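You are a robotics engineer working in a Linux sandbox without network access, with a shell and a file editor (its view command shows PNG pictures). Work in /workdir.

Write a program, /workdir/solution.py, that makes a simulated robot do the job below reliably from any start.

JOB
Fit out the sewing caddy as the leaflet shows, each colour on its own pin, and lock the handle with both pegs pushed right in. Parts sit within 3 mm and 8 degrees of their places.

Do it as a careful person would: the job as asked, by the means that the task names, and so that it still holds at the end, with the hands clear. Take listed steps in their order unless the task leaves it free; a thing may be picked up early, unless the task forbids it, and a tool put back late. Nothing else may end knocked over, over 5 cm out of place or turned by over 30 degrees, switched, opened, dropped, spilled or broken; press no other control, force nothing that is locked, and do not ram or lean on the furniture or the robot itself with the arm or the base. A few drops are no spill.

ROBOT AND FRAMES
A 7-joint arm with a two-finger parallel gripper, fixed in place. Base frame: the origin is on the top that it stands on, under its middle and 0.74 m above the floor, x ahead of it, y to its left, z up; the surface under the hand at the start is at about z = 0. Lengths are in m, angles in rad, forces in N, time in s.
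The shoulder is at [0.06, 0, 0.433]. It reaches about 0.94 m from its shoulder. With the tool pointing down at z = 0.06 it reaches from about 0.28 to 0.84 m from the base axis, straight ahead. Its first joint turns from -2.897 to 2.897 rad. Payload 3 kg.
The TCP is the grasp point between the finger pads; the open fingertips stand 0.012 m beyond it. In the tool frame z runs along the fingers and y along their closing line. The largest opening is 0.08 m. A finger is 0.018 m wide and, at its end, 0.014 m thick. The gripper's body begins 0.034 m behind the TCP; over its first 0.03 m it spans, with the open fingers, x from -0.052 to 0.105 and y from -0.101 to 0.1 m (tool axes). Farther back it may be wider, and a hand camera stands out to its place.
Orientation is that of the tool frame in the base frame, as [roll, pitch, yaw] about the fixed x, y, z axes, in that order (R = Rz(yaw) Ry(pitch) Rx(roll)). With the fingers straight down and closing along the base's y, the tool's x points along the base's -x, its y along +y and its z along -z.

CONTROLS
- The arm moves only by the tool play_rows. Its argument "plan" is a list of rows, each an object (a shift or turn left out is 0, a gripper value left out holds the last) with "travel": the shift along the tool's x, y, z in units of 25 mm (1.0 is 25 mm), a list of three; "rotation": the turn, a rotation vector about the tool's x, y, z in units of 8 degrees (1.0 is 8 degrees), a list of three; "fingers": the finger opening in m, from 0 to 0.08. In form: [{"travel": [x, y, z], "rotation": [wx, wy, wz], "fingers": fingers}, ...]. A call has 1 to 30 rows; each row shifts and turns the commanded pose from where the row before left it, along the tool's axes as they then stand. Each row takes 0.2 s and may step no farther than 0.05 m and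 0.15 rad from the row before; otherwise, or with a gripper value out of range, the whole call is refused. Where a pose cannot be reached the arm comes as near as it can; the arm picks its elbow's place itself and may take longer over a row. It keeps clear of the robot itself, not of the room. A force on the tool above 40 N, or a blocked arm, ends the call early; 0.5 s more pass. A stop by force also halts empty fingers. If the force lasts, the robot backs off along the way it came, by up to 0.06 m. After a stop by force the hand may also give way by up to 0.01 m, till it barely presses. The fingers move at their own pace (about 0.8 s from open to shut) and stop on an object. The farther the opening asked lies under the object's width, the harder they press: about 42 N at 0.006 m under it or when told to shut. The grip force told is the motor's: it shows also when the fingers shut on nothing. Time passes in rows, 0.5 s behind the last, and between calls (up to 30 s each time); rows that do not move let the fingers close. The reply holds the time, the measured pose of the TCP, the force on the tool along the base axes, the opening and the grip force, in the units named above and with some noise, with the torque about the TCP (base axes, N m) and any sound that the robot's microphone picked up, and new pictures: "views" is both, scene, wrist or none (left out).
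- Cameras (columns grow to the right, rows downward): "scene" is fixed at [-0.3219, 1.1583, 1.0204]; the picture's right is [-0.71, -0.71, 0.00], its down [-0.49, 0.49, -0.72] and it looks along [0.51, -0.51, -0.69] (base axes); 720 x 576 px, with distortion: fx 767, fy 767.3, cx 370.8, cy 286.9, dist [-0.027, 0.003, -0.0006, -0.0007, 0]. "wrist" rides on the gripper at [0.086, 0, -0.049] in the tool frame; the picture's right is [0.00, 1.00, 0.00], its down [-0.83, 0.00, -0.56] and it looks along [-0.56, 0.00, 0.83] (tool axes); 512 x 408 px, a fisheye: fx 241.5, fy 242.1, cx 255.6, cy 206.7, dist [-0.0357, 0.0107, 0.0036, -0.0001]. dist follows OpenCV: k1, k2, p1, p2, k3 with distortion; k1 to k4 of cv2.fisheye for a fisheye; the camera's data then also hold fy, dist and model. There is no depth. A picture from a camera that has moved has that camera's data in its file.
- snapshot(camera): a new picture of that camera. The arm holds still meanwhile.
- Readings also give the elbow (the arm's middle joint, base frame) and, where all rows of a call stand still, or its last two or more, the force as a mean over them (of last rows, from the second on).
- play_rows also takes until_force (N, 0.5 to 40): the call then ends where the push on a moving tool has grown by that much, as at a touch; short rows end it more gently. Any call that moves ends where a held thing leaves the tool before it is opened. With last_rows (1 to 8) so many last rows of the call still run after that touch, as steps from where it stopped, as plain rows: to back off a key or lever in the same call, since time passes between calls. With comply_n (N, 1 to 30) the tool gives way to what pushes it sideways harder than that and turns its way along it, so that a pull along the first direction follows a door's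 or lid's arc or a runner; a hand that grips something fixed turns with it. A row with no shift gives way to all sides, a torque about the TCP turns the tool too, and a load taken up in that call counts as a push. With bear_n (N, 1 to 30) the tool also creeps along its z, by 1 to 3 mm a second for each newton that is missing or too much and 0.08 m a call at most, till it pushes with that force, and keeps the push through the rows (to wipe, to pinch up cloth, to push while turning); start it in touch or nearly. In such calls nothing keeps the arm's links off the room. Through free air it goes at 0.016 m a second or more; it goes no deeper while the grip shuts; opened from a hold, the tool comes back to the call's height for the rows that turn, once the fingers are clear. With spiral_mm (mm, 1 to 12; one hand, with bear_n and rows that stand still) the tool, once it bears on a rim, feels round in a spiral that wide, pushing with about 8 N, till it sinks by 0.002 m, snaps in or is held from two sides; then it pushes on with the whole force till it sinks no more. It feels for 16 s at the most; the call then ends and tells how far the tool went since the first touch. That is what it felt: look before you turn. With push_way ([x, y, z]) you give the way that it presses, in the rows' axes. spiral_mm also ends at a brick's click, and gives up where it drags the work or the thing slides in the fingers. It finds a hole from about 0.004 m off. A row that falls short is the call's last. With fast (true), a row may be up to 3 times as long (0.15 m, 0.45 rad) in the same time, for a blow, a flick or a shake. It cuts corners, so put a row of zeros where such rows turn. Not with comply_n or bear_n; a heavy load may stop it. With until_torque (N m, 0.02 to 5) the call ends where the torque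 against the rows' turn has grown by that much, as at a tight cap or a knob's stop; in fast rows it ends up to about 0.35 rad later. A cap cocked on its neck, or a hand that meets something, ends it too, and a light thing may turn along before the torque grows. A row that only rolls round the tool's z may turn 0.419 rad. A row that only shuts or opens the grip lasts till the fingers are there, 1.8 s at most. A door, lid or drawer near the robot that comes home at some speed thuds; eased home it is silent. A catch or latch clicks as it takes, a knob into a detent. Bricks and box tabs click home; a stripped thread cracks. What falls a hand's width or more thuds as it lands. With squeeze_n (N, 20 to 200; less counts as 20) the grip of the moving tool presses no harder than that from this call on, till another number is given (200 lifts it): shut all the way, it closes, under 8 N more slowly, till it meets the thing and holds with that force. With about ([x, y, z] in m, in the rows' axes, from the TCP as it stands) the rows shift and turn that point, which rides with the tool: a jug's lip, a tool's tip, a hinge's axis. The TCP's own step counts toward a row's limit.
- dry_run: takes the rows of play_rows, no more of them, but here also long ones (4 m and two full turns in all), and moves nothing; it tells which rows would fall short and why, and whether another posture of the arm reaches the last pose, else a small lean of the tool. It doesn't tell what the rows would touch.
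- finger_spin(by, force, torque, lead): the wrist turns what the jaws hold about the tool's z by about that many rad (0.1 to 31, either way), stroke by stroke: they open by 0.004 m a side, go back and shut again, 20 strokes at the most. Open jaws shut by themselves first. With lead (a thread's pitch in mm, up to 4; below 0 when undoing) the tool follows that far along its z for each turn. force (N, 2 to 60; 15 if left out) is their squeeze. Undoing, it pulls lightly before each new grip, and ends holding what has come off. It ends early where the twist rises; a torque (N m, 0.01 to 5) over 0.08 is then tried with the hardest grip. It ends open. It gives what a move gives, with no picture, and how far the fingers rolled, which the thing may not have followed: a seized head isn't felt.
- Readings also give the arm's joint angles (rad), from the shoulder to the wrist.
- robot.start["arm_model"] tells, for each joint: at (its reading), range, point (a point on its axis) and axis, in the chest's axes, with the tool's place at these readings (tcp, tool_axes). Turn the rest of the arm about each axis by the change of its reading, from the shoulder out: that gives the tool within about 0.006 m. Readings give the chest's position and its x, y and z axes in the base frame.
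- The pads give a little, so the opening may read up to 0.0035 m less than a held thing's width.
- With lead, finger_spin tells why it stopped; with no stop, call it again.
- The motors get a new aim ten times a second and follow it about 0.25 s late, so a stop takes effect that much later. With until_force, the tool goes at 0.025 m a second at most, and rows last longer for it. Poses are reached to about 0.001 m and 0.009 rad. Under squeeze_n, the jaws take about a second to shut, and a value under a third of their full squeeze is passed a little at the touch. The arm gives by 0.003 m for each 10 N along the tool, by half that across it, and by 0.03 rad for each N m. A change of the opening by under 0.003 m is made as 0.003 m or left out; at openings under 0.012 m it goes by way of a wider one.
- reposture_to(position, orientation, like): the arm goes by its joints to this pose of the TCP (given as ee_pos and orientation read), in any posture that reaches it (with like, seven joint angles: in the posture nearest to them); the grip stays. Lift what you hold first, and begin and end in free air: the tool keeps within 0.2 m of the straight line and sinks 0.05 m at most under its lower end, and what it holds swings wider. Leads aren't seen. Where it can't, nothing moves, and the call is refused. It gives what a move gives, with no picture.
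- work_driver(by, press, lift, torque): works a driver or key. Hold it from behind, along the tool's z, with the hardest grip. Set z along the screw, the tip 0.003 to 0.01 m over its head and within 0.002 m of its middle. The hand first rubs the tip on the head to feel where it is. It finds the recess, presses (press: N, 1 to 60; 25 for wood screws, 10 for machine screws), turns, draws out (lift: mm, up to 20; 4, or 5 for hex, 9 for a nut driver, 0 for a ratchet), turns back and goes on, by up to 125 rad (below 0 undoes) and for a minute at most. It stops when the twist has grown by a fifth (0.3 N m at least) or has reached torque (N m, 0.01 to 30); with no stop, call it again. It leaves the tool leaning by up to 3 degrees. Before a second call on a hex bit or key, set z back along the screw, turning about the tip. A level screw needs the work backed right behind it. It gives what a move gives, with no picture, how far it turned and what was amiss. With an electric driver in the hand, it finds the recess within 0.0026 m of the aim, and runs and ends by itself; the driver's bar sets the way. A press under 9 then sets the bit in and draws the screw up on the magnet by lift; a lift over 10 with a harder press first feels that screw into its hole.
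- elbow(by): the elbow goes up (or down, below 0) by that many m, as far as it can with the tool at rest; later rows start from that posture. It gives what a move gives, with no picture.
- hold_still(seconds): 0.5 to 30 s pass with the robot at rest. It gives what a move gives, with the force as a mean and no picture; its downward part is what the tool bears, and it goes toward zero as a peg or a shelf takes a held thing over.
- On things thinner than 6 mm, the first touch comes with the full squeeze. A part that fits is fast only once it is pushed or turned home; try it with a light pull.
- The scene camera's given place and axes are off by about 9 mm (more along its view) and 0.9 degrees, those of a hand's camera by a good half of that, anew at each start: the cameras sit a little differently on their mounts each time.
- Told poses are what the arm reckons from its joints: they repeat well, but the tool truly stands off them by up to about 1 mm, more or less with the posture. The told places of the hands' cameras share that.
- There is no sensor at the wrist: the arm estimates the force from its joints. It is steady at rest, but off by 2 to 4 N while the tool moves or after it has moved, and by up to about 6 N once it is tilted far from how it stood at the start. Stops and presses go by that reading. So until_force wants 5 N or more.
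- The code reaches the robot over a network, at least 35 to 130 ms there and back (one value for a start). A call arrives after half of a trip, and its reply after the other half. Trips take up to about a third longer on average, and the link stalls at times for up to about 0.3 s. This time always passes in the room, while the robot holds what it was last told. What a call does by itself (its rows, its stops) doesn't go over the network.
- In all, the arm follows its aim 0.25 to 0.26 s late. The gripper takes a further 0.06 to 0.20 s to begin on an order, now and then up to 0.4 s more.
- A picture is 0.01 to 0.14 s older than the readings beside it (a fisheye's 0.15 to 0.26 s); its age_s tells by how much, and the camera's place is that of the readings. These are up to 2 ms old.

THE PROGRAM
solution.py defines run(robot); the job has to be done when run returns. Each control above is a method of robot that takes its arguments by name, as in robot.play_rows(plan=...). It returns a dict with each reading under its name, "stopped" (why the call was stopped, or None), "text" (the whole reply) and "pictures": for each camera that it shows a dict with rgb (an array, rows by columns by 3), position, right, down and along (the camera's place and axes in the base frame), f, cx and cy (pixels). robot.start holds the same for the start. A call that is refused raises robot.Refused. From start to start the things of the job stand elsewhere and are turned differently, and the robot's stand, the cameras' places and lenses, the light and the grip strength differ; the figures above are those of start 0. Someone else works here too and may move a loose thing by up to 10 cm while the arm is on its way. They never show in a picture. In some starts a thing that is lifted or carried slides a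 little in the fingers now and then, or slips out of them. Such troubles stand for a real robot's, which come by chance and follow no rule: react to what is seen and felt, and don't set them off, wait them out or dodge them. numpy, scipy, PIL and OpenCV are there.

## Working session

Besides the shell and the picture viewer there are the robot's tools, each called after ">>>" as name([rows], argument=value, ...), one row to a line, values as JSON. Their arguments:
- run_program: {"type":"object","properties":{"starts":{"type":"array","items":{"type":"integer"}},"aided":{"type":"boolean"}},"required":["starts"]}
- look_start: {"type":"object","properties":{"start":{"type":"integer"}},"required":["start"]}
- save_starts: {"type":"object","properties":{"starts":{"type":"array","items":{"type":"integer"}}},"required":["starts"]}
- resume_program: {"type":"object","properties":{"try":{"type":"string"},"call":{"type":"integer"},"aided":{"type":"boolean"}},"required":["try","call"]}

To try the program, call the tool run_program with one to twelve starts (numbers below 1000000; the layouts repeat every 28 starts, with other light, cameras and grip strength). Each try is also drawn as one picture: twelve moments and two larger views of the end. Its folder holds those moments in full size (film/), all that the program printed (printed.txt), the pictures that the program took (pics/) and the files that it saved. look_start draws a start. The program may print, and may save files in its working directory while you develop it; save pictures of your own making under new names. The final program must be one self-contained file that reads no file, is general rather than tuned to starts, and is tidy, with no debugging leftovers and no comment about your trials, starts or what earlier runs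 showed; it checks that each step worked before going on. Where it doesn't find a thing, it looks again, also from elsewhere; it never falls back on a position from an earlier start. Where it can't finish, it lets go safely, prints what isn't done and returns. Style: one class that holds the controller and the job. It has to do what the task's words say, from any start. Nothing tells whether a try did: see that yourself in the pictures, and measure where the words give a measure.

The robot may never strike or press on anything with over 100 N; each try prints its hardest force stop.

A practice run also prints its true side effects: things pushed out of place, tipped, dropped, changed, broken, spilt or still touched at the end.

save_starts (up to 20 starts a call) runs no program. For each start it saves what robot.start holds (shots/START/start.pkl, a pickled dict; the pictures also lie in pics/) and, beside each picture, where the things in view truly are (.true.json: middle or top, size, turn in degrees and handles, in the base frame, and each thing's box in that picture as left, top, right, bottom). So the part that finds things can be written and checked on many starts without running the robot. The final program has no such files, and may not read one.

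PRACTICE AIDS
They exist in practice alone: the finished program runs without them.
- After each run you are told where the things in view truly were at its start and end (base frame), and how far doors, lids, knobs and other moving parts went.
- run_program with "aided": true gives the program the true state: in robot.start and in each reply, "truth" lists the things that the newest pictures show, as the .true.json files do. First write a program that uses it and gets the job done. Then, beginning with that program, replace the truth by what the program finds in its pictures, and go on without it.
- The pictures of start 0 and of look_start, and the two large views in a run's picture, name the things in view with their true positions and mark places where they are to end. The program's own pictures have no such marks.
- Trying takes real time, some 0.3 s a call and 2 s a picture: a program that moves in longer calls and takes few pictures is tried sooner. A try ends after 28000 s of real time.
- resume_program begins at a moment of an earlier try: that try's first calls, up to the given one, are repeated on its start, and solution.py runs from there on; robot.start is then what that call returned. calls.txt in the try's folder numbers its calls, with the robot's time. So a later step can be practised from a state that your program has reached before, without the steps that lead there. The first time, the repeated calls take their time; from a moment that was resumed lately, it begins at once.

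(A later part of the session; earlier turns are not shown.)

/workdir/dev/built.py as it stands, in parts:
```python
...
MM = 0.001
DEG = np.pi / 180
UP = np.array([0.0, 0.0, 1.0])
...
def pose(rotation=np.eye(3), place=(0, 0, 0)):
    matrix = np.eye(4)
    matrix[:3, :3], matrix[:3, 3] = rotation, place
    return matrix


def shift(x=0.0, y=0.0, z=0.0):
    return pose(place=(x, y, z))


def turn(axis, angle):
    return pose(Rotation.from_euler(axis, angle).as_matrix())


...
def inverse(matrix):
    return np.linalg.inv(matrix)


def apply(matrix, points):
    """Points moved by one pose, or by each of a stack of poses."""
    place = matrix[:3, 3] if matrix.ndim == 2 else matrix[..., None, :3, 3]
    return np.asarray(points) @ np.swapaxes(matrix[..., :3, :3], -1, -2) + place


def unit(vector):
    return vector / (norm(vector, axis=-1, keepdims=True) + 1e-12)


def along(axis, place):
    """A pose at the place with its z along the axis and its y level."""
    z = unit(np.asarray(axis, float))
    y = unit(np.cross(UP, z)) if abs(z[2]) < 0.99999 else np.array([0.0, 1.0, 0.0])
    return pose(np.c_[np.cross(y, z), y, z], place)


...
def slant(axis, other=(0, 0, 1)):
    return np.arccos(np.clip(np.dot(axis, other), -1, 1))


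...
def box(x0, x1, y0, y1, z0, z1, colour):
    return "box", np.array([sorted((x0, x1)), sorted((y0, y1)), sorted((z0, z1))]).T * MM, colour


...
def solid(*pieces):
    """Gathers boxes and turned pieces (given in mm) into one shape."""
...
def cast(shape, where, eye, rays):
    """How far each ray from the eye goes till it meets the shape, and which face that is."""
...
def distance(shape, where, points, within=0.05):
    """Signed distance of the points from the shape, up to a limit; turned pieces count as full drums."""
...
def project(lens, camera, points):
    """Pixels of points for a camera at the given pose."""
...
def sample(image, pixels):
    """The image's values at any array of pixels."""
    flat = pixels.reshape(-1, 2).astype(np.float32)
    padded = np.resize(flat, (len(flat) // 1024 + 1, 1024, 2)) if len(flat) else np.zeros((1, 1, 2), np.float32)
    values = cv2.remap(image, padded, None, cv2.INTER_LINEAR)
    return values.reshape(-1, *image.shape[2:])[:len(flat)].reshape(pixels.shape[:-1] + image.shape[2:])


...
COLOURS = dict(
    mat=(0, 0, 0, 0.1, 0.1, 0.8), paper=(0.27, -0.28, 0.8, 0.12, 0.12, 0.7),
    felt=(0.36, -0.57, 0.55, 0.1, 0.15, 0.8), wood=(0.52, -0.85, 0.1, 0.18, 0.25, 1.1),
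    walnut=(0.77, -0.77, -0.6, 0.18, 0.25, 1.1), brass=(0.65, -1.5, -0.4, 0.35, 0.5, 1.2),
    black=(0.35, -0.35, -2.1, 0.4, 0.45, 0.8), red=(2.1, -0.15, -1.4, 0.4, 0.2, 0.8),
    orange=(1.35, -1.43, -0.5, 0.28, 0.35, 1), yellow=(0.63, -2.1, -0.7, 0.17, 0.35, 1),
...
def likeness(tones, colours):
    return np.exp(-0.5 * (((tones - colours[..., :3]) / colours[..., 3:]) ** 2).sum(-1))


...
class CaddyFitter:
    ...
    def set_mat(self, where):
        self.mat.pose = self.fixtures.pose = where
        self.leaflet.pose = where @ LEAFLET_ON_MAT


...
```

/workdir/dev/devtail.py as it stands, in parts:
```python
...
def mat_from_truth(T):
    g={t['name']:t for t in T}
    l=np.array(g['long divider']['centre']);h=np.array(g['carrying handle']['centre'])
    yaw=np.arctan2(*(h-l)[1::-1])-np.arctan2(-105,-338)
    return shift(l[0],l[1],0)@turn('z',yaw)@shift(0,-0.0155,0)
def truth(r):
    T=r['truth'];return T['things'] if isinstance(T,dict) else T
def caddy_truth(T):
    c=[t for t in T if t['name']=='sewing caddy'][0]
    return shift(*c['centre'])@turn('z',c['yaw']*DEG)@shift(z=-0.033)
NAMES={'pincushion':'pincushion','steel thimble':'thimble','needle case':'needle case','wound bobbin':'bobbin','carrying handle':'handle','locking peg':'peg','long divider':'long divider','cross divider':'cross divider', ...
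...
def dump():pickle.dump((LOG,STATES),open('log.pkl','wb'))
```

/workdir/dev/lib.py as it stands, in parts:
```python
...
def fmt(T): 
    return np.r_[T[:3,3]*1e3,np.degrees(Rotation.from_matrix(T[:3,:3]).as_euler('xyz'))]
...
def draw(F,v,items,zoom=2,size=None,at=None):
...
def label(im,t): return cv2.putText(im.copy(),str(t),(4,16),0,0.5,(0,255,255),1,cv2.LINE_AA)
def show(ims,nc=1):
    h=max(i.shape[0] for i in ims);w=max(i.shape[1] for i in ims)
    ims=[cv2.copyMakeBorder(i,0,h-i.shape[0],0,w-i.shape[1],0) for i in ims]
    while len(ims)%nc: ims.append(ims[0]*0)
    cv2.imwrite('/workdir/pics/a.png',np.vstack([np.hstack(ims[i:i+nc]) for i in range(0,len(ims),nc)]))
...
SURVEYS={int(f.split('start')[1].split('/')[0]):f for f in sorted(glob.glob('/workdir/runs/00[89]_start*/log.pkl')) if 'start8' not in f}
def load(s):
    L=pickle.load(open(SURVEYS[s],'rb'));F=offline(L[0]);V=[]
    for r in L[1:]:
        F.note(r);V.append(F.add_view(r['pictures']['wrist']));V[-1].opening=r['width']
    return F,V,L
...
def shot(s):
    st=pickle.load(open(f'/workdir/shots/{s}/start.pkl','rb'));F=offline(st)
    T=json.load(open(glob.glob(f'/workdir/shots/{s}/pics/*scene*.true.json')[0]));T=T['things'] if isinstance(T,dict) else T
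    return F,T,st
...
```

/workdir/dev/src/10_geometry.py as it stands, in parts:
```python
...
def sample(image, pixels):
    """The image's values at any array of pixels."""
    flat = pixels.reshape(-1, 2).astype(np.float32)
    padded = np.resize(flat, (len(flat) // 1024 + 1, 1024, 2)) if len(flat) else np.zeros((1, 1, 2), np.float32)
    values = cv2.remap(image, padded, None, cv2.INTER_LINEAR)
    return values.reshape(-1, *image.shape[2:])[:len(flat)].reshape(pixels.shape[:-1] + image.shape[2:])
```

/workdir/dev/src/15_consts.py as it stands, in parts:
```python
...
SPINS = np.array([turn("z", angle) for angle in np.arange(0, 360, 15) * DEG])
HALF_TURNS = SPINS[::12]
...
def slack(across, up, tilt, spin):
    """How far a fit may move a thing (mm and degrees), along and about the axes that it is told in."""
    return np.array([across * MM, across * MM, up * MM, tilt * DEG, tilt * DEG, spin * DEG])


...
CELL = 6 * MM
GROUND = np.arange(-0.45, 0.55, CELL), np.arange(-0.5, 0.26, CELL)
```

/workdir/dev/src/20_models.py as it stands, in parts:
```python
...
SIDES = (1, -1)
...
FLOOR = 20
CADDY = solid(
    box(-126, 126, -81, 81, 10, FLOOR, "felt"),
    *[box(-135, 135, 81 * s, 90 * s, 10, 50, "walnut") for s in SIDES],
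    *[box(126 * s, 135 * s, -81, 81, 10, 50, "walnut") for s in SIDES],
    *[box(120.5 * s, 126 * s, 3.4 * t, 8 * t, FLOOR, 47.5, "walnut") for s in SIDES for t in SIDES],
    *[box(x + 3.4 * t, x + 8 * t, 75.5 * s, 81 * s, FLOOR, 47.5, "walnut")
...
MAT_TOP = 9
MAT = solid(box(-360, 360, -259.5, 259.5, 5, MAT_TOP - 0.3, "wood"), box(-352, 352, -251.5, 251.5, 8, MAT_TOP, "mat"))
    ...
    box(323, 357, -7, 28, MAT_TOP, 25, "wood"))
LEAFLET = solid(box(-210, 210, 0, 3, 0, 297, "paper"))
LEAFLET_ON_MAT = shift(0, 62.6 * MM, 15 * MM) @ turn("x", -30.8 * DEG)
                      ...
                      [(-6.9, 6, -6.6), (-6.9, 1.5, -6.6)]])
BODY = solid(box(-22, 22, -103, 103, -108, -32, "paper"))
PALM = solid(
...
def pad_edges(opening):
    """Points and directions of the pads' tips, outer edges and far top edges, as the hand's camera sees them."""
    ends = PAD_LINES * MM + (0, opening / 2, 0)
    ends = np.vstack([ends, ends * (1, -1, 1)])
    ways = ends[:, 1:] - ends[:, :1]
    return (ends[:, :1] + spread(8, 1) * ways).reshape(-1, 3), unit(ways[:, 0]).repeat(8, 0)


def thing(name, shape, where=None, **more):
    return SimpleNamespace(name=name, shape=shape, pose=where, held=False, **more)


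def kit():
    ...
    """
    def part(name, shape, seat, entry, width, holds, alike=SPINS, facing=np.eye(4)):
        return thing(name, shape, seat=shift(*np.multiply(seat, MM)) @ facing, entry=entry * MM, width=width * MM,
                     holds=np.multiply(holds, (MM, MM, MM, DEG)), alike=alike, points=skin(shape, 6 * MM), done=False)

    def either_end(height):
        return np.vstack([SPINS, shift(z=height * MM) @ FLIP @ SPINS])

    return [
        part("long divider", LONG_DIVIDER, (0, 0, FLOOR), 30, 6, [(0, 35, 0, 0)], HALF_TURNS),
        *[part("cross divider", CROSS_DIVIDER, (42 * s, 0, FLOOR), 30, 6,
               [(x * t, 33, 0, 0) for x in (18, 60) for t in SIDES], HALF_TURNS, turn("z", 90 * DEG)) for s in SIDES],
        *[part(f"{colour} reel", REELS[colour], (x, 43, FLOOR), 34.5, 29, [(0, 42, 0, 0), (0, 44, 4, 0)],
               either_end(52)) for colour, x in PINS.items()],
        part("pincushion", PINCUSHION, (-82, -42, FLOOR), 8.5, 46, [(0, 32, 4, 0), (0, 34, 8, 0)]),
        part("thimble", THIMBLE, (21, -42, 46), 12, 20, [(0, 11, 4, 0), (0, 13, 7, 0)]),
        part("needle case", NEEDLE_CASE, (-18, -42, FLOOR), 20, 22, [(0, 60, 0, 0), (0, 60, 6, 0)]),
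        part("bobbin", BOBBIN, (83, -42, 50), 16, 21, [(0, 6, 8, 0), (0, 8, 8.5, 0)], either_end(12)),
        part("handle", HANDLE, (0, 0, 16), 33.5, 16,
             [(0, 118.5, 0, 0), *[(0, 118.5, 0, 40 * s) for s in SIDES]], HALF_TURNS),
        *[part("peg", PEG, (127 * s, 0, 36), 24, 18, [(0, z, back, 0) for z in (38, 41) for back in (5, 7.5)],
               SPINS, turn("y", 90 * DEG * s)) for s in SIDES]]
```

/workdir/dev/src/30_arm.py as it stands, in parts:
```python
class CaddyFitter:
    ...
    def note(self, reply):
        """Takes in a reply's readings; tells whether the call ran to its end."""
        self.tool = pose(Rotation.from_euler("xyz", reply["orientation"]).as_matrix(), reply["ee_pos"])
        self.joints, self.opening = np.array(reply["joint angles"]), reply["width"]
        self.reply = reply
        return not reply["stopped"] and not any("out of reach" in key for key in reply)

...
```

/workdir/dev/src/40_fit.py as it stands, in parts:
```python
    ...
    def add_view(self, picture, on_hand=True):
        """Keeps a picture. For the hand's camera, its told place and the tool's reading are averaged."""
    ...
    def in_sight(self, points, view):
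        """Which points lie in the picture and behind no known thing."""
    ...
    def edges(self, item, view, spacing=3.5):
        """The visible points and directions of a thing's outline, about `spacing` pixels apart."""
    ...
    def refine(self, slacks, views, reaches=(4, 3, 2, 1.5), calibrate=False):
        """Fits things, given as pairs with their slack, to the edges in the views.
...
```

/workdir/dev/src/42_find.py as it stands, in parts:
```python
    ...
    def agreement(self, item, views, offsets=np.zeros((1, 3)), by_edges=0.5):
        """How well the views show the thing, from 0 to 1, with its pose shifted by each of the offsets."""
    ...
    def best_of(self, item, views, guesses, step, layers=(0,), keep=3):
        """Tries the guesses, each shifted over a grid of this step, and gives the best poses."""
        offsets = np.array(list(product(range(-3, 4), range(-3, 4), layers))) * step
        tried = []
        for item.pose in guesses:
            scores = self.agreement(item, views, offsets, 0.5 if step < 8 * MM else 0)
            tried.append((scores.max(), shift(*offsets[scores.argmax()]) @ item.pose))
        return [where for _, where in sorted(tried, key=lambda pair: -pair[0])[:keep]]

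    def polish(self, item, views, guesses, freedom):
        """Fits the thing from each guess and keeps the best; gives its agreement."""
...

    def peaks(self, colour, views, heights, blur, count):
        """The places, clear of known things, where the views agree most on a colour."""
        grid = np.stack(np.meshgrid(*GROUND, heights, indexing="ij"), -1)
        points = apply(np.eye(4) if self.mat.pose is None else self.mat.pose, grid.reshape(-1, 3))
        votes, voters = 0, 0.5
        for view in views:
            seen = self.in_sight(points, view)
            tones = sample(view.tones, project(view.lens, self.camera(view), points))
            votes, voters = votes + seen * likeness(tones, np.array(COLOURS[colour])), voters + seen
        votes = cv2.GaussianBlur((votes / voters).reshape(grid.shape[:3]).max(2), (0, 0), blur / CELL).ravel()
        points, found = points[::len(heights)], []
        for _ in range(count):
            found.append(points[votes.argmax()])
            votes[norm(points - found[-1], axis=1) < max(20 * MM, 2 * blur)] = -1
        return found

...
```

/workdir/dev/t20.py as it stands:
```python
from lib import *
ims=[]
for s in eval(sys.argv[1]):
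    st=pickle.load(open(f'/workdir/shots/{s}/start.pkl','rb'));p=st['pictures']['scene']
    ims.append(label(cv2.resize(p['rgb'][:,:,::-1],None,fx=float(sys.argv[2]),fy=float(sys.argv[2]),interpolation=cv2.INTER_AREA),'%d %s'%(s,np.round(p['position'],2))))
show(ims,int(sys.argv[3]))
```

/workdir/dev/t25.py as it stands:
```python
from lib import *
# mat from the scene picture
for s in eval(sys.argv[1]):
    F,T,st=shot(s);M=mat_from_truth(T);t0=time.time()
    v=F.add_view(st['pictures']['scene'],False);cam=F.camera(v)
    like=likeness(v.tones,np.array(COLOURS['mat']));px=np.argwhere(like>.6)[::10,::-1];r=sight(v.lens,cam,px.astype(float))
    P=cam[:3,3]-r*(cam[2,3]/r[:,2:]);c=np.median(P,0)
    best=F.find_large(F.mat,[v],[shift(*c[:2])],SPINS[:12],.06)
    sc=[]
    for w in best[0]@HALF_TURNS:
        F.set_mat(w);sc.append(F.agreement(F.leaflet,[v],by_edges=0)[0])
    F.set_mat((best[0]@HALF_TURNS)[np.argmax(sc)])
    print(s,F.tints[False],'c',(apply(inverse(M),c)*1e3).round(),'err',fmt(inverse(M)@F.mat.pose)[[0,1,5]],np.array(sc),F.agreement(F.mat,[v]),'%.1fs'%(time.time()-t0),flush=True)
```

```bash
cd /workdir/dev; sed -i 's/values = cv2.remap(image, padded, None, cv2.INTER_LINEAR)/values = cv2.remap(image, padded, None, cv2.INTER_LINEAR, borderMode=cv2.BORDER_REPLICATE)/' src/10_geometry.py; OMP_NUM_THREADS=1 python t25.py "range(32)" | cut -c1-130; OMP_NUM_THREADS=1 python t20.py "[0,28,1,29,2,30,3,31]" 0.5 4
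```

```text
0 [-0.36  0.18 -1.41] c [-203.  -51.    0.] err [-29.97   2.51   2.78] [0.01 0.54] [0.44] 0.2s
1 [-0.2   0.21 -1.47] c [-212.  -54.    0.] err [12.61 -9.78  0.  ] [0.01 0.57] [0.49] 0.2s
2 [-0.26  0.13 -1.77] c [-268. -102.    0.] err [-108.33  -42.17   -2.93] [0.   0.45] [0.26] 0.2s
3 [-0.27  0.09 -1.57] c [-163.  -47.    0.] err [ 12.71 -15.6   -0.56] [0.08 0.5 ] [0.52] 0.3s
4 [-0.25  0.22 -1.31] c [-164.  -81.    0.] err [22.69 -8.13 -1.11] [0.01 0.53] [0.52] 0.3s
5 [-0.18  0.07 -1.47] c [-176.  -38.    0.] err [  8.02 -40.41  -2.22] [0.07 0.31] [0.34] 0.2s
6 [-0.22  0.07 -1.36] c [-166.  -41.    0.] err [23.31 19.22  0.  ] [0.01 0.42] [0.41] 0.2s
7 [-0.23  0.13 -1.63] c [-106.    5.    0.] err [ 2.65 20.3   0.56] [0.04 0.52] [0.36] 0.3s
8 [-0.27  0.18 -1.5 ] c [-205.  -33.    0.] err [-22.34  11.12   1.11] [0.04 0.55] [0.5] 0.2s
9 [-0.27  0.2  -1.65] c [-170.  -46.    0.] err [ 0.85 -3.69 -0.56] [0.06 0.56] [0.55] 0.2s
10 [-0.2   0.17 -1.44] c [-186.  -80.    0.] err [ 20.38 -12.92  -2.78] [0.01 0.52] [0.41] 0.2s
11 [-0.2   0.07 -1.55] c [-219.  -85.    0.] err [-10.58   1.95  -2.78] [0.01 0.43] [0.42] 0.3s
12 [-0.24  0.11 -1.64] c [-197.  -49.    0.] err [-19.63  13.    -0.  ] [0.02 0.49] [0.48] 0.2s
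13 [-0.24  0.14 -1.49] c [-229.  -95.    0.] err [-12.56   4.7    0.45] [0.02 0.49] [0.5] 0.2s
14 [-0.21  0.13 -1.61] c [-192.  -24.    0.] err [ 1.42 11.94  0.56] [0.01 0.53] [0.48] 0.2s
15 [-0.32  0.24 -1.59] c [-178.  -83.    0.] err [ -2.44 -10.01   0.  ] [0.01 0.5 ] [0.5] 0.2s
16 [-0.24  0.14 -1.68] c [-190.  -23.    0.] err [-1.42  1.84 -0.  ] [0.03 0.51] [0.49] 0.2s
17 [-0.25  0.17 -1.75] c [-214.  -59.    0.] err [-7.25  8.15 -0.56] [0.01 0.48] [0.49] 0.2s
18 [-0.28  0.17 -1.53] c [-199.  -74.    0.] err [-3.65 -4.92  0.  ] [0.01 0.54] [0.47] 0.2s
19 [-0.24  0.16 -1.11] c [-181. -110.    0.] err [ 12.21 -23.06  -2.78] [0.   0.54] [0.41] 0.2s
20 [-0.11  0.06 -1.13] c [-153.   -4.    0.] err [-8.56  4.74  1.67] [0.08 0.43] [0.45] 0.3s
21 [-0.3   0.15 -1.5 ] c [-203.  -15.    0.] err [-18.65 -29.05  -2.93] [0.06 0.44] [0.3] 0.2s
22 [-0.23  0.11 -1.27] c [-233.  -76.    0.] err [-32.75  12.44   0.  ] [0.02 0.36] [0.49] 0.2s
23 [-0.25  0.13 -1.71] c [-202.  -56.    0.] err [ 5.03  8.7  -1.11] [0.   0.44] [0.37] 0.2s
24 [-0.17  0.11 -1.53] c [-198.  -91.    0.] err [-111.3   106.29   90.  ] [0.42 0.36] [0.31] 0.2s
25 [-0.27  0.13 -1.36] c [-234.  -86.    0.] err [-40.45 -39.21  -7.78] [0.49 0.06] [0.28] 0.2s
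26 [-0.25  0.23 -1.48] c [-210.  -63.    0.] err [16.47  7.85 -0.56] [0.05 0.45] [0.44] 0.2s
27 [-0.11  0.11 -1.37] c [-207.  -25.    0.] err [-2.83 -4.99  0.  ] [0.06 0.57] [0.49] 0.3s
28 [-0.15  0.03 -1.78] c [160. -89.   0.] err [ -9.26 -22.09  -0.  ] [0.   0.33] [0.46] 0.2s
29 [-0.34  0.23 -1.7 ] c [-222.  -21.    0.] err [ 2.82 -5.72  0.  ] [0.02 0.49] [0.5] 0.2s
30 [-0.34  0.31 -1.8 ] c [-210.  -22.    0.] err [ 16.33 -16.29  -6.27] [0.01 0.36] [0.32] 0.2s
31 [-0.16  0.04 -1.46] c [-173.  -41.    0.] err [  4.36 -56.6   -0.56] [0.09 0.32] [0.35] 0.2s
```

View /workdir/pics/a.png

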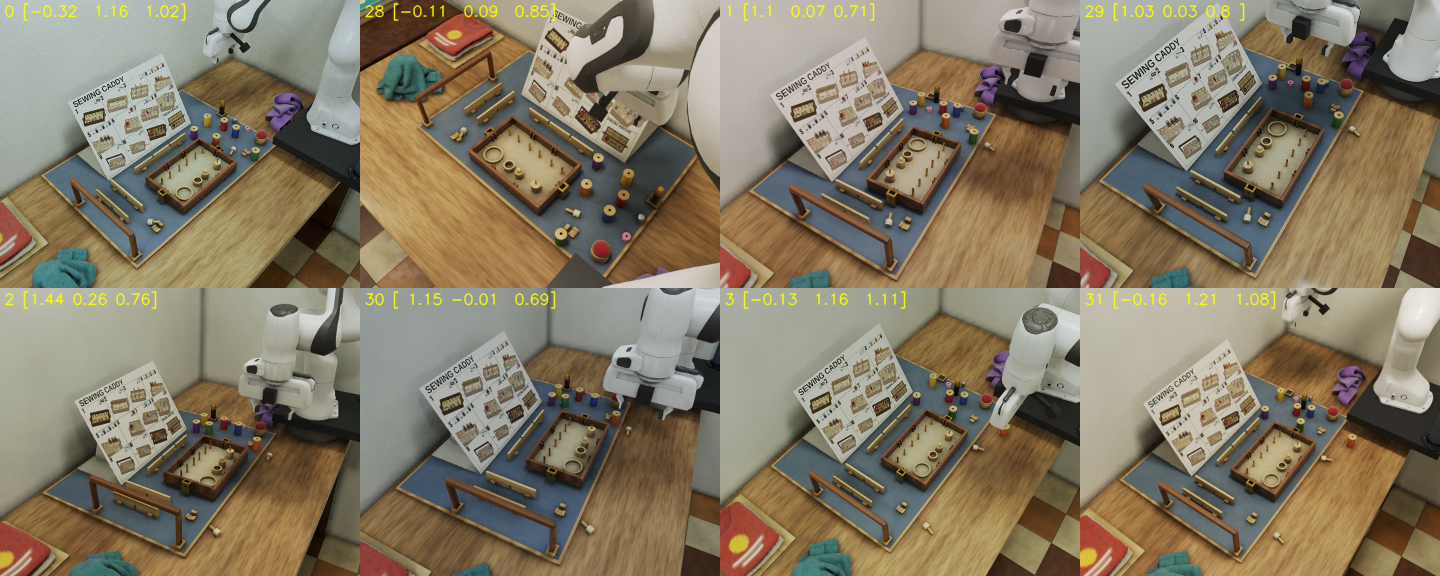

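```bash
cd /workdir/dev; python - <<'EOF'
p='src/42_find.py';s=open(p).read()
s=s[:s.index("    def peaks(")]
s+='''    def ground_plan(self, views, heights):
        """Level grids round the robot, and a function that tells how the views agree on a colour there."""
        grid = np.stack(np.meshgrid(*GROUND, heights, indexing="ij"), -1)
        points, sightings, voters = grid.reshape(-1, 3), [], np.full(grid.size // 3, 0.5)
        for view in views:
            camera = self.camera(view)
            near = np.flatnonzero(norm(points - camera[:3, 3], axis=1) < 0.0022 * view.lens["f"] + (not view.on_hand))
            near = near[self.in_sight(points[near], view)]
            sightings.append((near, sample(view.tones, project(view.lens, camera, points[near]))))
            voters[near] += 1

        def votes(colour):
            total = np.zeros(len(points))
            for seen, tones in sightings:
                total[seen] += likeness(tones, np.array(COLOURS[colour]))
            return (total / voters).reshape(grid.shape[:3]).max(2)

        return grid[:, :, 0] * (1, 1, 0), votes

    def find_oblong(self, views, colour, half, height):
        """The two poses, a half turn apart, of the oblong that is most of this colour and least of the table's."""
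        grid, votes = self.ground_plan(views, [height])
        evidence, fits = votes(colour) - 0.7 * votes("wood") - 0.05, []
        ticks = np.arange(-round(norm(half) / CELL), round(norm(half) / CELL) + 1) * CELL
        window = np.dstack(np.meshgrid(ticks, ticks, indexing="ij"))
        for spin in (turn("z", angle) for angle in np.arange(0, 180, 1.5) * DEG):
            sums = cv2.filter2D(evidence, -1, (np.abs(window @ spin[:2, :2]) < half).all(2).astype(float))
            fits.append((sums.max(), shift(*grid.reshape(-1, 3)[sums.argmax()]) @ spin))
        return max(fits, key=lambda fit: fit[0])[1] @ HALF_TURNS

    def find_mat(self, views):
        """Finds the mat and, by the leaflet on it, which way it faces; gives the lesser agreement."""
        self.mat.pose = self.fixtures.pose = self.leaflet.pose = None
        fits = []
        for where in self.find_oblong(views, "mat", MAT.boxes[1, 1, :2], MAT_TOP * MM):
            self.set_mat(where)
            fits.append((min(self.agreement(item, views, by_edges=0)[0] for item in (self.mat, self.leaflet)), where))
        score, where = max(fits, key=lambda fit: fit[0])
        self.set_mat(where)
        return score

    def find_caddy(self, views):
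        self.caddy.pose = None
        places = self.find_oblong(views, "felt", CADDY.boxes[0, 1, :2], (MAT_TOP + FLOOR) * MM)
        guesses = [shift(z=7.5 * MM) @ place @ turn("z", k * DEG) for place in places for k in (-3, 0, 3)]
        return self.polish(self.caddy, views, self.best_of(self.caddy, views, guesses, 3 * MM), slack(5, 3, 2, 3))
'''
s=s.replace("scores = self.agreement(item, views, offsets, 0.5 if step < 8 * MM else 0)","scores = self.agreement(item, views, offsets)")
open(p,'w').write(s)
p='src/15_consts.py';s=open(p).read()
s=s.replace("GROUND = np.arange(-0.45, 0.55, CELL), np.arange(-0.5, 0.26, CELL)","GROUND = np.arange(-0.4, 1.2, CELL), np.arange(-1.1, 1.1, CELL)")
open(p,'w').write(s)
EOF
cat > t25.py <<'EOF'
from lib import *
# mat from the scene picture
for s in eval(sys.argv[1]):
    F,T,st=shot(s);M=mat_from_truth(T);t0=time.time()
    v=F.add_view(st['pictures']['scene'],False);sc=F.find_mat([v])
    print(s,'err',fmt(inverse(M)@F.mat.pose)[[0,1,5]].round(),'%.2f %.1fs'%(sc,time.time()-t0),end=' | ' if s%3<2 else '\n',flush=True)
EOF
OMP_NUM_THREADS=1 python t25.py "range(32)"
```

```text
0 err [-26.   5.   1.] 0.37 0.9s | 1 err [ 12. -12.   0.] 0.41 0.9s | 2 err [-46. -42.  -0.] 0.33 0.8s
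3 err [ 10. -13.  -0.] 0.43 0.8s | 4 err [ 22. -13.  -0.] 0.42 0.8s | 5 err [12. 12.  0.] 0.37 0.9s
6 err [24. 24.  0.] 0.40 1.0s | 7 err [ 4. -7. -0.] 0.41 0.8s | 8 err [-18.   6.   0.] 0.42 0.9s
9 err [-2. -1. -0.] 0.45 0.9s | 10 err [24. -6. -2.] 0.42 0.9s | 11 err [-2.  5. -0.] 0.41 0.9s
12 err [-20.  11.  -0.] 0.44 0.8s | 13 err [-32.  -1.  -1.] 0.36 0.9s | 14 err [-0. 13.  0.] 0.47 0.8s
15 err [ -0. -12.   0.] 0.44 0.8s | 16 err [-2. -1. -0.] 0.44 0.8s | 17 err [-6.  6.  0.] 0.40 0.8s
18 err [-6. -6.  0.] 0.46 0.8s | 19 err [ 16. -19.  -0.] 0.43 0.9s | 20 err [-12.   6.   2.] 0.46 0.8s
21 err [-14.  -1.  -0.] 0.42 0.9s | 22 err [-24.  12.   0.] 0.35 0.9s | 23 err [18. 12.  0.] 0.33 0.9s
24 err [-2.  5. -0.] 0.45 0.9s | 25 err [-48. -18.   0.] 0.33 0.8s | 26 err [18.  6. -2.] 0.35 0.8s
27 err [-0. -6.  0.] 0.43 0.9s | 28 err [ -8. -19.  -0.] 0.33 0.8s | 29 err [ 6. -6.  0.] 0.39 0.8s
30 err [20.  5. -2.] 0.39 0.8s | 31 err [ 4. -7. -0.] 0.39 0.8s | 
```

>>> save_starts(starts=[100,101,102,103,104,105,106,107,108,109,110,111,112,113,114,115,116,117,118,119])

```text
shots/100: start.pkl, pics/000_scene.true.json, pics/000_wrist.true.json
shots/101: start.pkl, pics/000_scene.true.json, pics/000_wrist.true.json
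shots/102: start.pkl, pics/000_scene.true.json, pics/000_wrist.true.json
shots/103: start.pkl, pics/000_scene.true.json, pics/000_wrist.true.json
shots/104: start.pkl, pics/000_scene.true.json, pics/000_wrist.true.json
shots/105: start.pkl, pics/000_scene.true.json, pics/000_wrist.true.json
shots/106: start.pkl, pics/000_scene.true.json, pics/000_wrist.true.json
shots/107: start.pkl, pics/000_scene.true.json, pics/000_wrist.true.json
shots/108: start.pkl, pics/000_scene.true.json, pics/000_wrist.true.json
shots/109: start.pkl, pics/000_scene.true.json, pics/000_wrist.true.json
shots/110: start.pkl, pics/000_scene.true.json, pics/000_wrist.true.json
shots/111: start.pkl, pics/000_scene.true.json, pics/000_wrist.true.json
shots/112: start.pkl, pics/000_scene.true.json, pics/000_wrist.true.json
shots/113: start.pkl, pics/000_scene.true.json, pics/000_wrist.true.json
shots/114: start.pkl, pics/000_scene.true.json, pics/000_wrist.true.json
shots/115: start.pkl, pics/000_scene.true.json, pics/000_wrist.true.json
shots/116: start.pkl, pics/000_scene.true.json, pics/000_wrist.true.json
shots/117: start.pkl, pics/000_scene.true.json, pics/000_wrist.true.json
shots/118: start.pkl, pics/000_scene.true.json, pics/000_wrist.true.json
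shots/119: start.pkl, pics/000_scene.true.json, pics/000_wrist.true.json
```

```bash
cd /workdir/dev; OMP_NUM_THREADS=1 python t25.py "range(100,120)"; cat >> src/42_find.py <<'EOF'

    def find_pads(self, views):
        """Sets the hand's camera roughly, so that the dark pads show where they should."""
        ticks = np.arange(-15, 15.1, 1.5) * MM
        offsets, contrast = np.array(list(product(ticks, repeat=3))), 0
        for view in views:
            points = pad_edges(view.opening)[0] - offsets[:, None]
            outer, inner = (sample(view.tones[..., 2], project(view.lens, self.mount, points + side * PAD_NORMALS))
                            for side in SIDES)
            contrast = contrast + (outer - inner).mean(1)
        self.mount = shift(*offsets[contrast.argmax()]) @ self.mount
        self.refine([], views, (3, 2), calibrate=True)

    def rested(self, part, where):
        """The pose raised or lowered till the part just touches what is under it."""
        points = apply(where, part.points)
        eye, ground = where[:3, 3] + 3 * UP, np.zeros(len(points))
        rays = unit(points - eye)
        for item in (self.mat, self.fixtures, self.caddy):
            ground = np.maximum(ground, eye[2] + rays[:, 2] * cast(item.shape, item.pose, eye, rays)[0])
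        return shift(z=(ground - points[:, 2]).max()) @ where

    def find_part(self, part, views, grid, votes):
        """Looks for a part in any attitude at the places where its colour shows most."""
        colour, heart = part.mark
        votes = votes(colour)
        votes = (cv2.GaussianBlur(votes, (0, 0), 0.8) - 0.8 * cv2.GaussianBlur(votes, (0, 0), 4)).ravel()
        places, part.pose, fits = grid.reshape(-1, 3), None, []
        for other in self.parts:
            if other.pose is not None and not other.held:
                votes[distance(other.shape, other.pose, places + apply(other.pose, other.shape.middle) * UP) < 0] = 0
        for _ in range(5):
            place = places[votes.argmax()]
            votes[norm(places - place, axis=1) < 18 * MM] = 0
            guesses = [self.rested(part, along(axis, place - heart * axis)) for axis in ATTITUDES]
            guesses = self.best_of(part, views, guesses, 2.5 * MM, (-3, -1.5, 0, 1.5))
            fits.append((self.polish(part, views, guesses, slack(3, 3, 10, 10)), part.pose))
            if fits[-1][0] > SURE:
                break
        score, part.pose = max(fits, key=lambda fit: fit[0])
        part.fits = fits
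        return score
EOF
python - <<'EOF'
p='src/20_models.py';s=open(p).read()
s=s.replace('''BODY = solid(''','''PAD_NORMALS = np.repeat([(0, 0, 1), (0, 1, 0), (-1, 0, 0), (0, 0, 1), (0, -1, 0), (-1, 0, 0)], 8, 0) * MM
BODY = solid(''')
s=s.replace('''    def part(name, shape, seat, entry, width, holds, alike=SPINS, facing=np.eye(4)):
        return thing(name, shape, seat=shift(*np.multiply(seat, MM)) @ facing, entry=entry * MM, width=width * MM,
''','''    def part(name, shape, mark, seat, entry, width, holds, alike=SPINS, facing=np.eye(4)):
        return thing(name, shape, mark=(mark[0], mark[1] * MM), seat=shift(*np.multiply(seat, MM)) @ facing,
                     entry=entry * MM, width=width * MM,
''')
s=s.replace('LONG_DIVIDER, (0, 0, FLOOR)','LONG_DIVIDER, ("wood", 18), (0, 0, FLOOR)').replace('CROSS_DIVIDER, (42','CROSS_DIVIDER, ("wood", 18), (42')
s=s.replace('REELS[colour], (x','REELS[colour], (colour, 26), (x').replace('PINCUSHION, (-82','PINCUSHION, ("velvet", 45), (-82').replace('THIMBLE, (21','THIMBLE, ("shine", 12), (21')
s=s.replace('NEEDLE_CASE, (-18','NEEDLE_CASE, ("black", 26), (-18').replace('BOBBIN, (83','BOBBIN, ("pink", 6), (83').replace('HANDLE, (0, 0, 16)','HANDLE, ("walnut", 118), (0, 0, 16)').replace('PEG, (127','PEG, ("cream", 32), (127')
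open(p,'w').write(s)
EOF
cat >> src/15_consts.py <<'EOF'
SURE = 0.9
ATTITUDES = [UP, -UP, *SPINS[:, :3, 0], *(SPINS[::3] @ turn("y", 35 * DEG))[:, :3, 2]]


EOF
cat > t26.py <<'EOF'
from lib import *
def prep(s):
    F,V,L=load(s);T=truth(L[0]);t0=time.time()
    F.note(L[0]);sv=F.add_view(L[0]['pictures']['scene'],False);F.find_mat([sv])
    F.find_pads(V);a=F.find_mat(V);m0=F.mat.pose
    b=F.find_caddy(V)
    F.refine([(F.caddy,slack(3,2,2,1))],V,(4,3,2,1.5),True)
    F.polish(F.mat,V,F.best_of(F.mat,V,[F.mat.pose@turn('z',k*DEG) for k in (-1,0,1)],3*MM,keep=1),slack(5,.3,.1,1));F.set_mat(F.mat.pose)
    M=mat_from_truth(T)
    print(s,'mat %.2f'%a,fmt(inverse(M)@m0)[[0,1,5]].round(1),fmt(inverse(M)@F.mat.pose)[[0,1,5]].round(1),'caddy %.2f'%b,fmt(inverse(caddy_truth(T))@F.caddy.pose).round(1),'mount',fmt(inverse(F.told_mount)@F.mount)[:3].round(1),'%.0fs'%(time.time()-t0),flush=True)
    return F,V,T
if __name__=='__main__':
    out={}
    for s in sorted(SURVEYS):
        F,V,T=prep(s);out[s]=F.mount,F.mat.pose,F.caddy.pose,[v.nudge for v in V]
    pickle.dump(out,open('cal2.pkl','wb'))
EOF
OMP_NUM_THREADS=1 python t26.py
```

```text
100 err [-26.   5.  -0.] 0.40 0.9s | 101 err [-30. -12.   0.] 0.38 0.9s
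102 err [ -0. -18.   0.] 0.43 0.9s | 103 err [-2. -1. -0.] 0.35 1.0s | 104 err [6. 0. 0.] 0.45 0.9s
105 err [16. -8. -0.] 0.39 1.0s | 106 err [-6.  0.  0.] 0.41 0.8s | 107 err [-6.  0.  0.] 0.38 0.8s
108 err [-14.  -7.  -0.] 0.39 0.8s | 109 err [-0. -6.  0.] 0.31 0.9s | 110 err [-0.  6.  0.] 0.40 0.9s
111 err [-12.   6.   2.] 0.41 1.1s | 112 err [  4. -19.  -0.] 0.39 0.9s | 113 err [-12. -12.   0.] 0.45 1.0s
114 err [-4. -0. -0.] 0.38 0.9s | 115 err [10.  5. -0.] 0.43 0.9s | 116 err [-20.  -1.   1.] 0.43 1.0s
117 err [-0.  6.  0.] 0.41 1.0s | 118 err [18.  0.  0.] 0.32 0.8s | 119 err [ 28. -13.  -0.] 0.45 0.8s
0 mat 0.37 [-2.  -1.5 -0. ] [-0.2  0.3 -0. ] caddy 0.55 [-0.1 -0.1  0.1 -0.1  0.1  0. ] mount [-2.4  3.2  5.7] 9s
1 mat 0.36 [-0.   0.5  0. ] [-0.7  0.4  0. ] caddy 0.56 [ 0.7 -0.2  0.5 -0.1 -0.  -0. ] mount [1.7 0.7 2.9] 9s
4 mat 0.40 [-2.  -1.5 -0. ] [-0.5  0.1 -0. ] caddy 0.56 [-0.6 -0.2  0.2 -0.1  0.1 -0. ] mount [-0.7  1.8 -4.7] 9s
5 mat 0.37 [-0.   0.5  0. ] [-1.1  0.4  0.1] caddy 0.51 [-1.1  0.2  0.7 -0.1  0.1  0.1] mount [ 5.9 -1.3  3.6] 9s
6 mat 0.45 [-0.  -5.5  0. ] [ 0.4 -0.6 -0.2] caddy 0.52 [-1.1 -0.1 -0.4 -0.1  2.  -0.3] mount [-7.8  0.9  9.6] 9s
7 mat 0.34 [-2.  -1.5 -0. ] [ 0.4  0.3 -0.1] caddy 0.53 [ 0.2 -0.1  0.1 -0.1  0.  -0.1] mount [-1.7  2.5  4.6] 7s
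10 mat 0.37 [-0.   0.5  0. ] [ 0.7  1.  -0.1] caddy 0.55 [ 0.6  0.7 -0.  -0.1  0.  -0.1] mount [ 1.3 -1.8 -8.2] 9s
11 mat 0.36 [-2.  -1.5 -0. ] [ 0.3  0.4 -0.1] caddy 0.54 [-0.4 -0.1 -0.2 -0.1  0.   0.3] mount [ 2.   0.1 -0.3] 9s
12 mat 0.42 [-2.  -1.5 -0. ] [-0.1  0.5 -0.1] caddy 0.56 [-0.3 -0.2 -0.4 -0.   0.  -0.3] mount [-0.1  0.5 -2.3] 9s
14 mat 0.40 [-0.   1.5  0. ] [-0.1  0.6  0.1] caddy 0.09 [  12.5 -463.6   -0.5   -3.3    1.6  150.1] mount [-2.   4.4 -8.5] 6s
15 mat 0.42 [-0.   0.5  0. ] [ 0.4  0.  -0.2] caddy 0.10 [-470.1  -43.6   -8.8   -0.3   -2.6 -108.7] mount [ 2.1  5.2 -7.2] 6s
16 mat 0.35 [-2.  -1.5 -0. ] [ 0.3 -0.1 -0. ] caddy 0.53 [ 0.3 -0.4  0.  -0.2  0.  -0. ] mount [ 1.5  4.  -5.6] 9s
17 mat 0.37 [-0.   0.5  0. ] [ 1.1  0.  -0.2] caddy 0.07 [ 248.1 -472.9   -0.6    0.7    0.4   -0.6] mount [-1.2  3.4 -5.9] 6s
```

```bash
cd /workdir/dev; python - <<'EOF'
p='src/42_find.py';s=open(p).read()
s=s.replace('''        points, sightings, voters = grid.reshape(-1, 3), [], np.full(grid.size // 3, 0.5)
        for view in views:
            camera = self.camera(view)
            near = np.flatnonzero(norm(points - camera[:3, 3], axis=1) < 0.0022 * view.lens["f"] + (not view.on_hand))
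''','''        points, sightings, voters = grid.reshape(-1, 3), [], np.full(grid.size // 3, 0.5)
        within = self.mat.pose is None or distance(WORKPLACE, self.mat.pose, points) < 0
        for view in views:
            camera = self.camera(view)
            near = np.flatnonzero(within & (norm(points - camera[:3, 3], axis=1) < (0.55 if view.on_hand else 3)))
''')
open(p,'w').write(s)
p='src/20_models.py';s=open(p).read()
s=s.replace('''LEAFLET = solid(''','''WORKPLACE = solid(box(-480, 560, -500, 200, -50, 200, "wood"))
LEAFLET = solid(''')
open(p,'w').write(s)
EOF
OMP_NUM_THREADS=1 python t26.py | cut -c1-150 | tail -5
cat > t27.py <<'EOF'
from lib import *
C=pickle.load(open('cal2.pkl','rb'))
def ready(s):
    F,V,L=load(s);F.mount,M,F.caddy.pose,N=C[s];F.set_mat(M)
    for v,n in zip(V,N):v.nudge=n.copy()
    P=F.parts
    for k,x,y,z,a in ((0,0,15.5,9,0),(1,-275,-44.5,9,90),(2,-215,-44.5,9,90),(13,-338,-89.5,9,90)):P[k].pose=M@shift(x*MM,y*MM,z*MM)@turn('z',a*DEG)
    return F,V,truth(L[0])
def terr(p,T):
    c=apply(p.pose,p.shape.middle);ts=[t for t in T if NAMES.get(t['name'])==p.name]
    if not ts:return '(no truth)'
    t=min(ts,key=lambda t:norm(t['centre']-c));return '%s t%d/%d'%(((c-t['centre'])*1e3).round(1),slant(p.pose[:3,2])/DEG,t['tilt'])
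if __name__=='__main__':
  for s in eval(sys.argv[1]):
    F,V,T=ready(s);t0=time.time();grid,votes=F.ground_plan(V,np.array([12,25,45])*MM);print(s,'plan %.1fs'%(time.time()-t0),[(p.name[:4],F.agreement(p,V).round(2)[0]) for p in F.parts if p.pose is not None])
    for k in (3,4,5,6,7,8,9,11,12,14,15,10):
        p=F.parts[k];t0=time.time();sc=F.find_part(p,V,grid,votes)
        print('   %-12s'%p.name,np.array([f[0] for f in p.fits]),terr(p,T),'%.0fs'%(time.time()-t0),flush=True)
    pickle.dump([p.pose for p in F.parts],open(f'/tmp/parts{s}.pkl','wb'))
EOF
OMP_NUM_THREADS=1 python t27.py "[10]" & OMP_NUM_THREADS=1 python t27.py "[12]" > /tmp/o12; wait; cat /tmp/o12
```

```text
12 mat 0.42 [-2.  -1.5 -0. ] [-0.1  0.5 -0.1] caddy 0.56 [-0.3 -0.2 -0.4 -0.   0.  -0.3] mount [-0.1  0.5 -2.3] 8s
14 mat 0.40 [-0.   1.5  0. ] [0.1 0.2 0. ] caddy 0.56 [ 0.1 -0.1 -0.2  0.   0.  -0.1] mount [-1.9  5.  -8.7] 9s
15 mat 0.42 [-0.   0.5  0. ] [ 0.  -0.6  0. ] caddy 0.56 [-1.   0.1 -0.5 -0.1  0.   0.3] mount [ 1.6  5.7 -7.4] 8s
16 mat 0.35 [-2.  -1.5 -0. ] [ 0.3 -0.1 -0. ] caddy 0.53 [ 0.3 -0.4  0.  -0.2  0.  -0. ] mount [ 1.5  4.  -5.6] 9s
17 mat 0.37 [-0.   0.5  0. ] [ 0.7  0.1 -0.1] caddy 0.53 [ 0.4 -0.4  0.1 -0.2  0.  -0.1] mount [-1.5  3.3 -5.8] 9s
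10 plan 1.6s [('long', np.float64(0.52)), ('cros', np.float64(0.62)), ('cros', np.float64(0.59)), ('hand', np.float64(0.47))]
   red reel     [0.59 0.59 0.27 0.28 0.27] [-1.  -0.6  0.7] t0/0 11s
   orange reel  [0.29 0.31 0.3  0.33 0.15] [-3.   0.9 -6.7] t88/90 12s
   yellow reel  [0.61 0.61 0.17 0.27 0.14] [-0.8  0.   0.5] t179/0 10s
   green reel   [0.55 0.55 0.29 0.28 0.26] [-1.1 -0.8  0.3] t1/0 12s
   blue reel    [0.49 0.36 0.12 0.3  0.23] [-0.8 -0.7  0.5] t179/0 12s
   purple reel  [0.49 0.48 0.23 0.2  0.18] [-0.6 -0.7  0.3] t0/0 10s
   pincushion   [0.55 0.55 0.54 0.27 0.27] [-0.7 -0.2  0.3] t0/0 11s
   needle case  [0.55 0.58 0.39 0.19 0.19] [-0.2 -0.2  0. ] t91/90 10s
   bobbin       [0.59 0.28 0.25 0.05 0.08] [-1.1 -0.8  0.1] t6/0 9s
   peg          [0.29 0.34 0.28 0.44 0.3 ] [-435.2   58.    -9.2] t91/9 7s
   peg          [0.29 0.34 0.28 0.29 0.42] [-0.4 -0.6  0.3] t91/9 7s
   thimble      [0.52 0.46 0.44 0.43 0.43] [-1.3 -3.7 -2.3] t16/0 10s
12 plan 1.5s [('long', np.float64(0.5)), ('cros', np.float64(0.59)), ('cros', np.float64(0.61)), ('hand', np.float64(0.48))]
   red reel     [0.57 0.24 0.55 0.26 0.12] [ 0.2 -0.1  0.3] t0/0 11s
   orange reel  [0.55 0.28 0.29 0.16 0.18] [0.1 0.2 0.2] t0/0 12s
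   yellow reel  [0.6  0.16 0.25 0.28 0.59] [ 0.  -0.5  0. ] t179/0 10s
   green reel   [0.57 0.46 0.49 0.3  0.22] [ 0.1 -0.5  0.2] t0/0 12s
   blue reel    [0.48 0.47 0.28 0.14 0.3 ] [ 0.3 -0.1  0.6] t179/0 12s
   purple reel  [0.55 0.54 0.18 0.18 0.15] [ 0.4 -0.3  0.3] t0/0 10s
   pincushion   [0.52 0.52 0.52 0.21 0.35] [0.3 0.2 0.5] t1/0 12s
   needle case  [0.41 0.15 0.16 0.17 0.19] [-302.4 -223.6  -31.3] t90/0 11s
   bobbin       [0.59 0.05 0.04 0.05 0.43] [-0.3 -0.2 -0.1] t4/0 8s
   peg          [0.39 0.45 0.28 0.23 0.27] [ -83.6 -361.8  -16.3] t92/4 7s
   peg          [0.39 0.27 0.23 0.27 0.19] [401.5 -30.   -5. ] t94/4 7s
   thimble      [0.46 0.38 0.46 0.39 0.33] [155.3 599.    3.8] t86/180 10s
```

```bash
cd /workdir/dev; cat > t28.py <<'EOF'
from t27 import *
ims=[]
for s,ks in eval(sys.argv[1]):
    F,V,T=ready(s)
    for p,w in zip(F.parts,pickle.load(open(f'/tmp/parts{s}.pkl','rb'))):p.pose=w
    for k in ks:
        p=F.parts[k];c=apply(p.pose,p.shape.middle)
        W=sorted([v for v in V if len(F.edges(p,v)[0])>5],key=lambda v:norm(F.camera(v)[:3,3]-c))
        print(s,p.name,(apply(inverse(F.mat.pose),c)*1e3).round(),len(W),[sample(v.tones,project(v.lens,F.camera(v),apply(p.pose,[(0,0,p.mark[1])])))[0] for v in W[:4]])
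        for v in (W*4)[:4]:ims.append(label(draw(F,v,[p],3 if p.shape.radius<.03 else 2,170,c),'%d %s'%(s,p.name)))
show(ims,8)
EOF
OMP_NUM_THREADS=1 python t28.py "[(10,(4,14,15,10)),(12,(11,14,15,10))]"
```

```text
10 orange reel [ 138. -296.    9.] 7 [array([ 1.44, -1.74, -0.06], dtype=float32), array([ 0.79, -1.67,  0.62], dtype=float32), array([ 0.98, -1.7 ,  0.61], dtype=float32), array([ 0.83, -1.7 ,  0.6 ], dtype=float32)]
10 peg [ 198. -300.    9.] 8 [array([ 0.32, -0.59,  0.7 ], dtype=float32), array([ 0.26, -0.35,  1.08], dtype=float32), array([ 0.25, -0.3 ,  1.13], dtype=float32), array([ 0.37, -0.5 ,  0.42], dtype=float32)]
10 peg [-237. -242.   19.] 5 [array([ 0.24, -0.31,  1.02], dtype=float32), array([ 0.25, -0.35,  1.07], dtype=float32), array([ 0.25, -0.35,  1.02], dtype=float32), array([ 0.27, -0.39,  1.22], dtype=float32)]
10 thimble [264.   2.  19.] 6 [array([ 0.23, -0.28,  0.74], dtype=float32), array([ 0.23, -0.24,  0.86], dtype=float32), array([ 0.28, -0.43, -0.01], dtype=float32), array([ 0.22, -0.26,  0.97], dtype=float32)]
12 needle case [ 529. -319.   15.] 1 [array([ 0.51, -0.12, -2.31], dtype=float32)]
12 peg [ 141. -287.   10.] 7 [array([ 0.31, -0.4 ,  1.1 ], dtype=float32), array([ 0.31, -0.33,  1.27], dtype=float32), array([ 0.33, -0.43,  1.09], dtype=float32), array([ 0.31, -0.33,  1.3 ], dtype=float32)]
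12 peg [-191.  197.   21.] 1 [array([ 0.31, -0.43,  0.44], dtype=float32)]
12 thimble [-198.   73.   16.] 5 [array([ 0.3 , -0.25,  1.07], dtype=float32), array([ 0.33, -0.39,  0.44], dtype=float32), array([ 0.29, -0.26,  1.14], dtype=float32), array([ 0.28, -0.27,  1.09], dtype=float32)]
```

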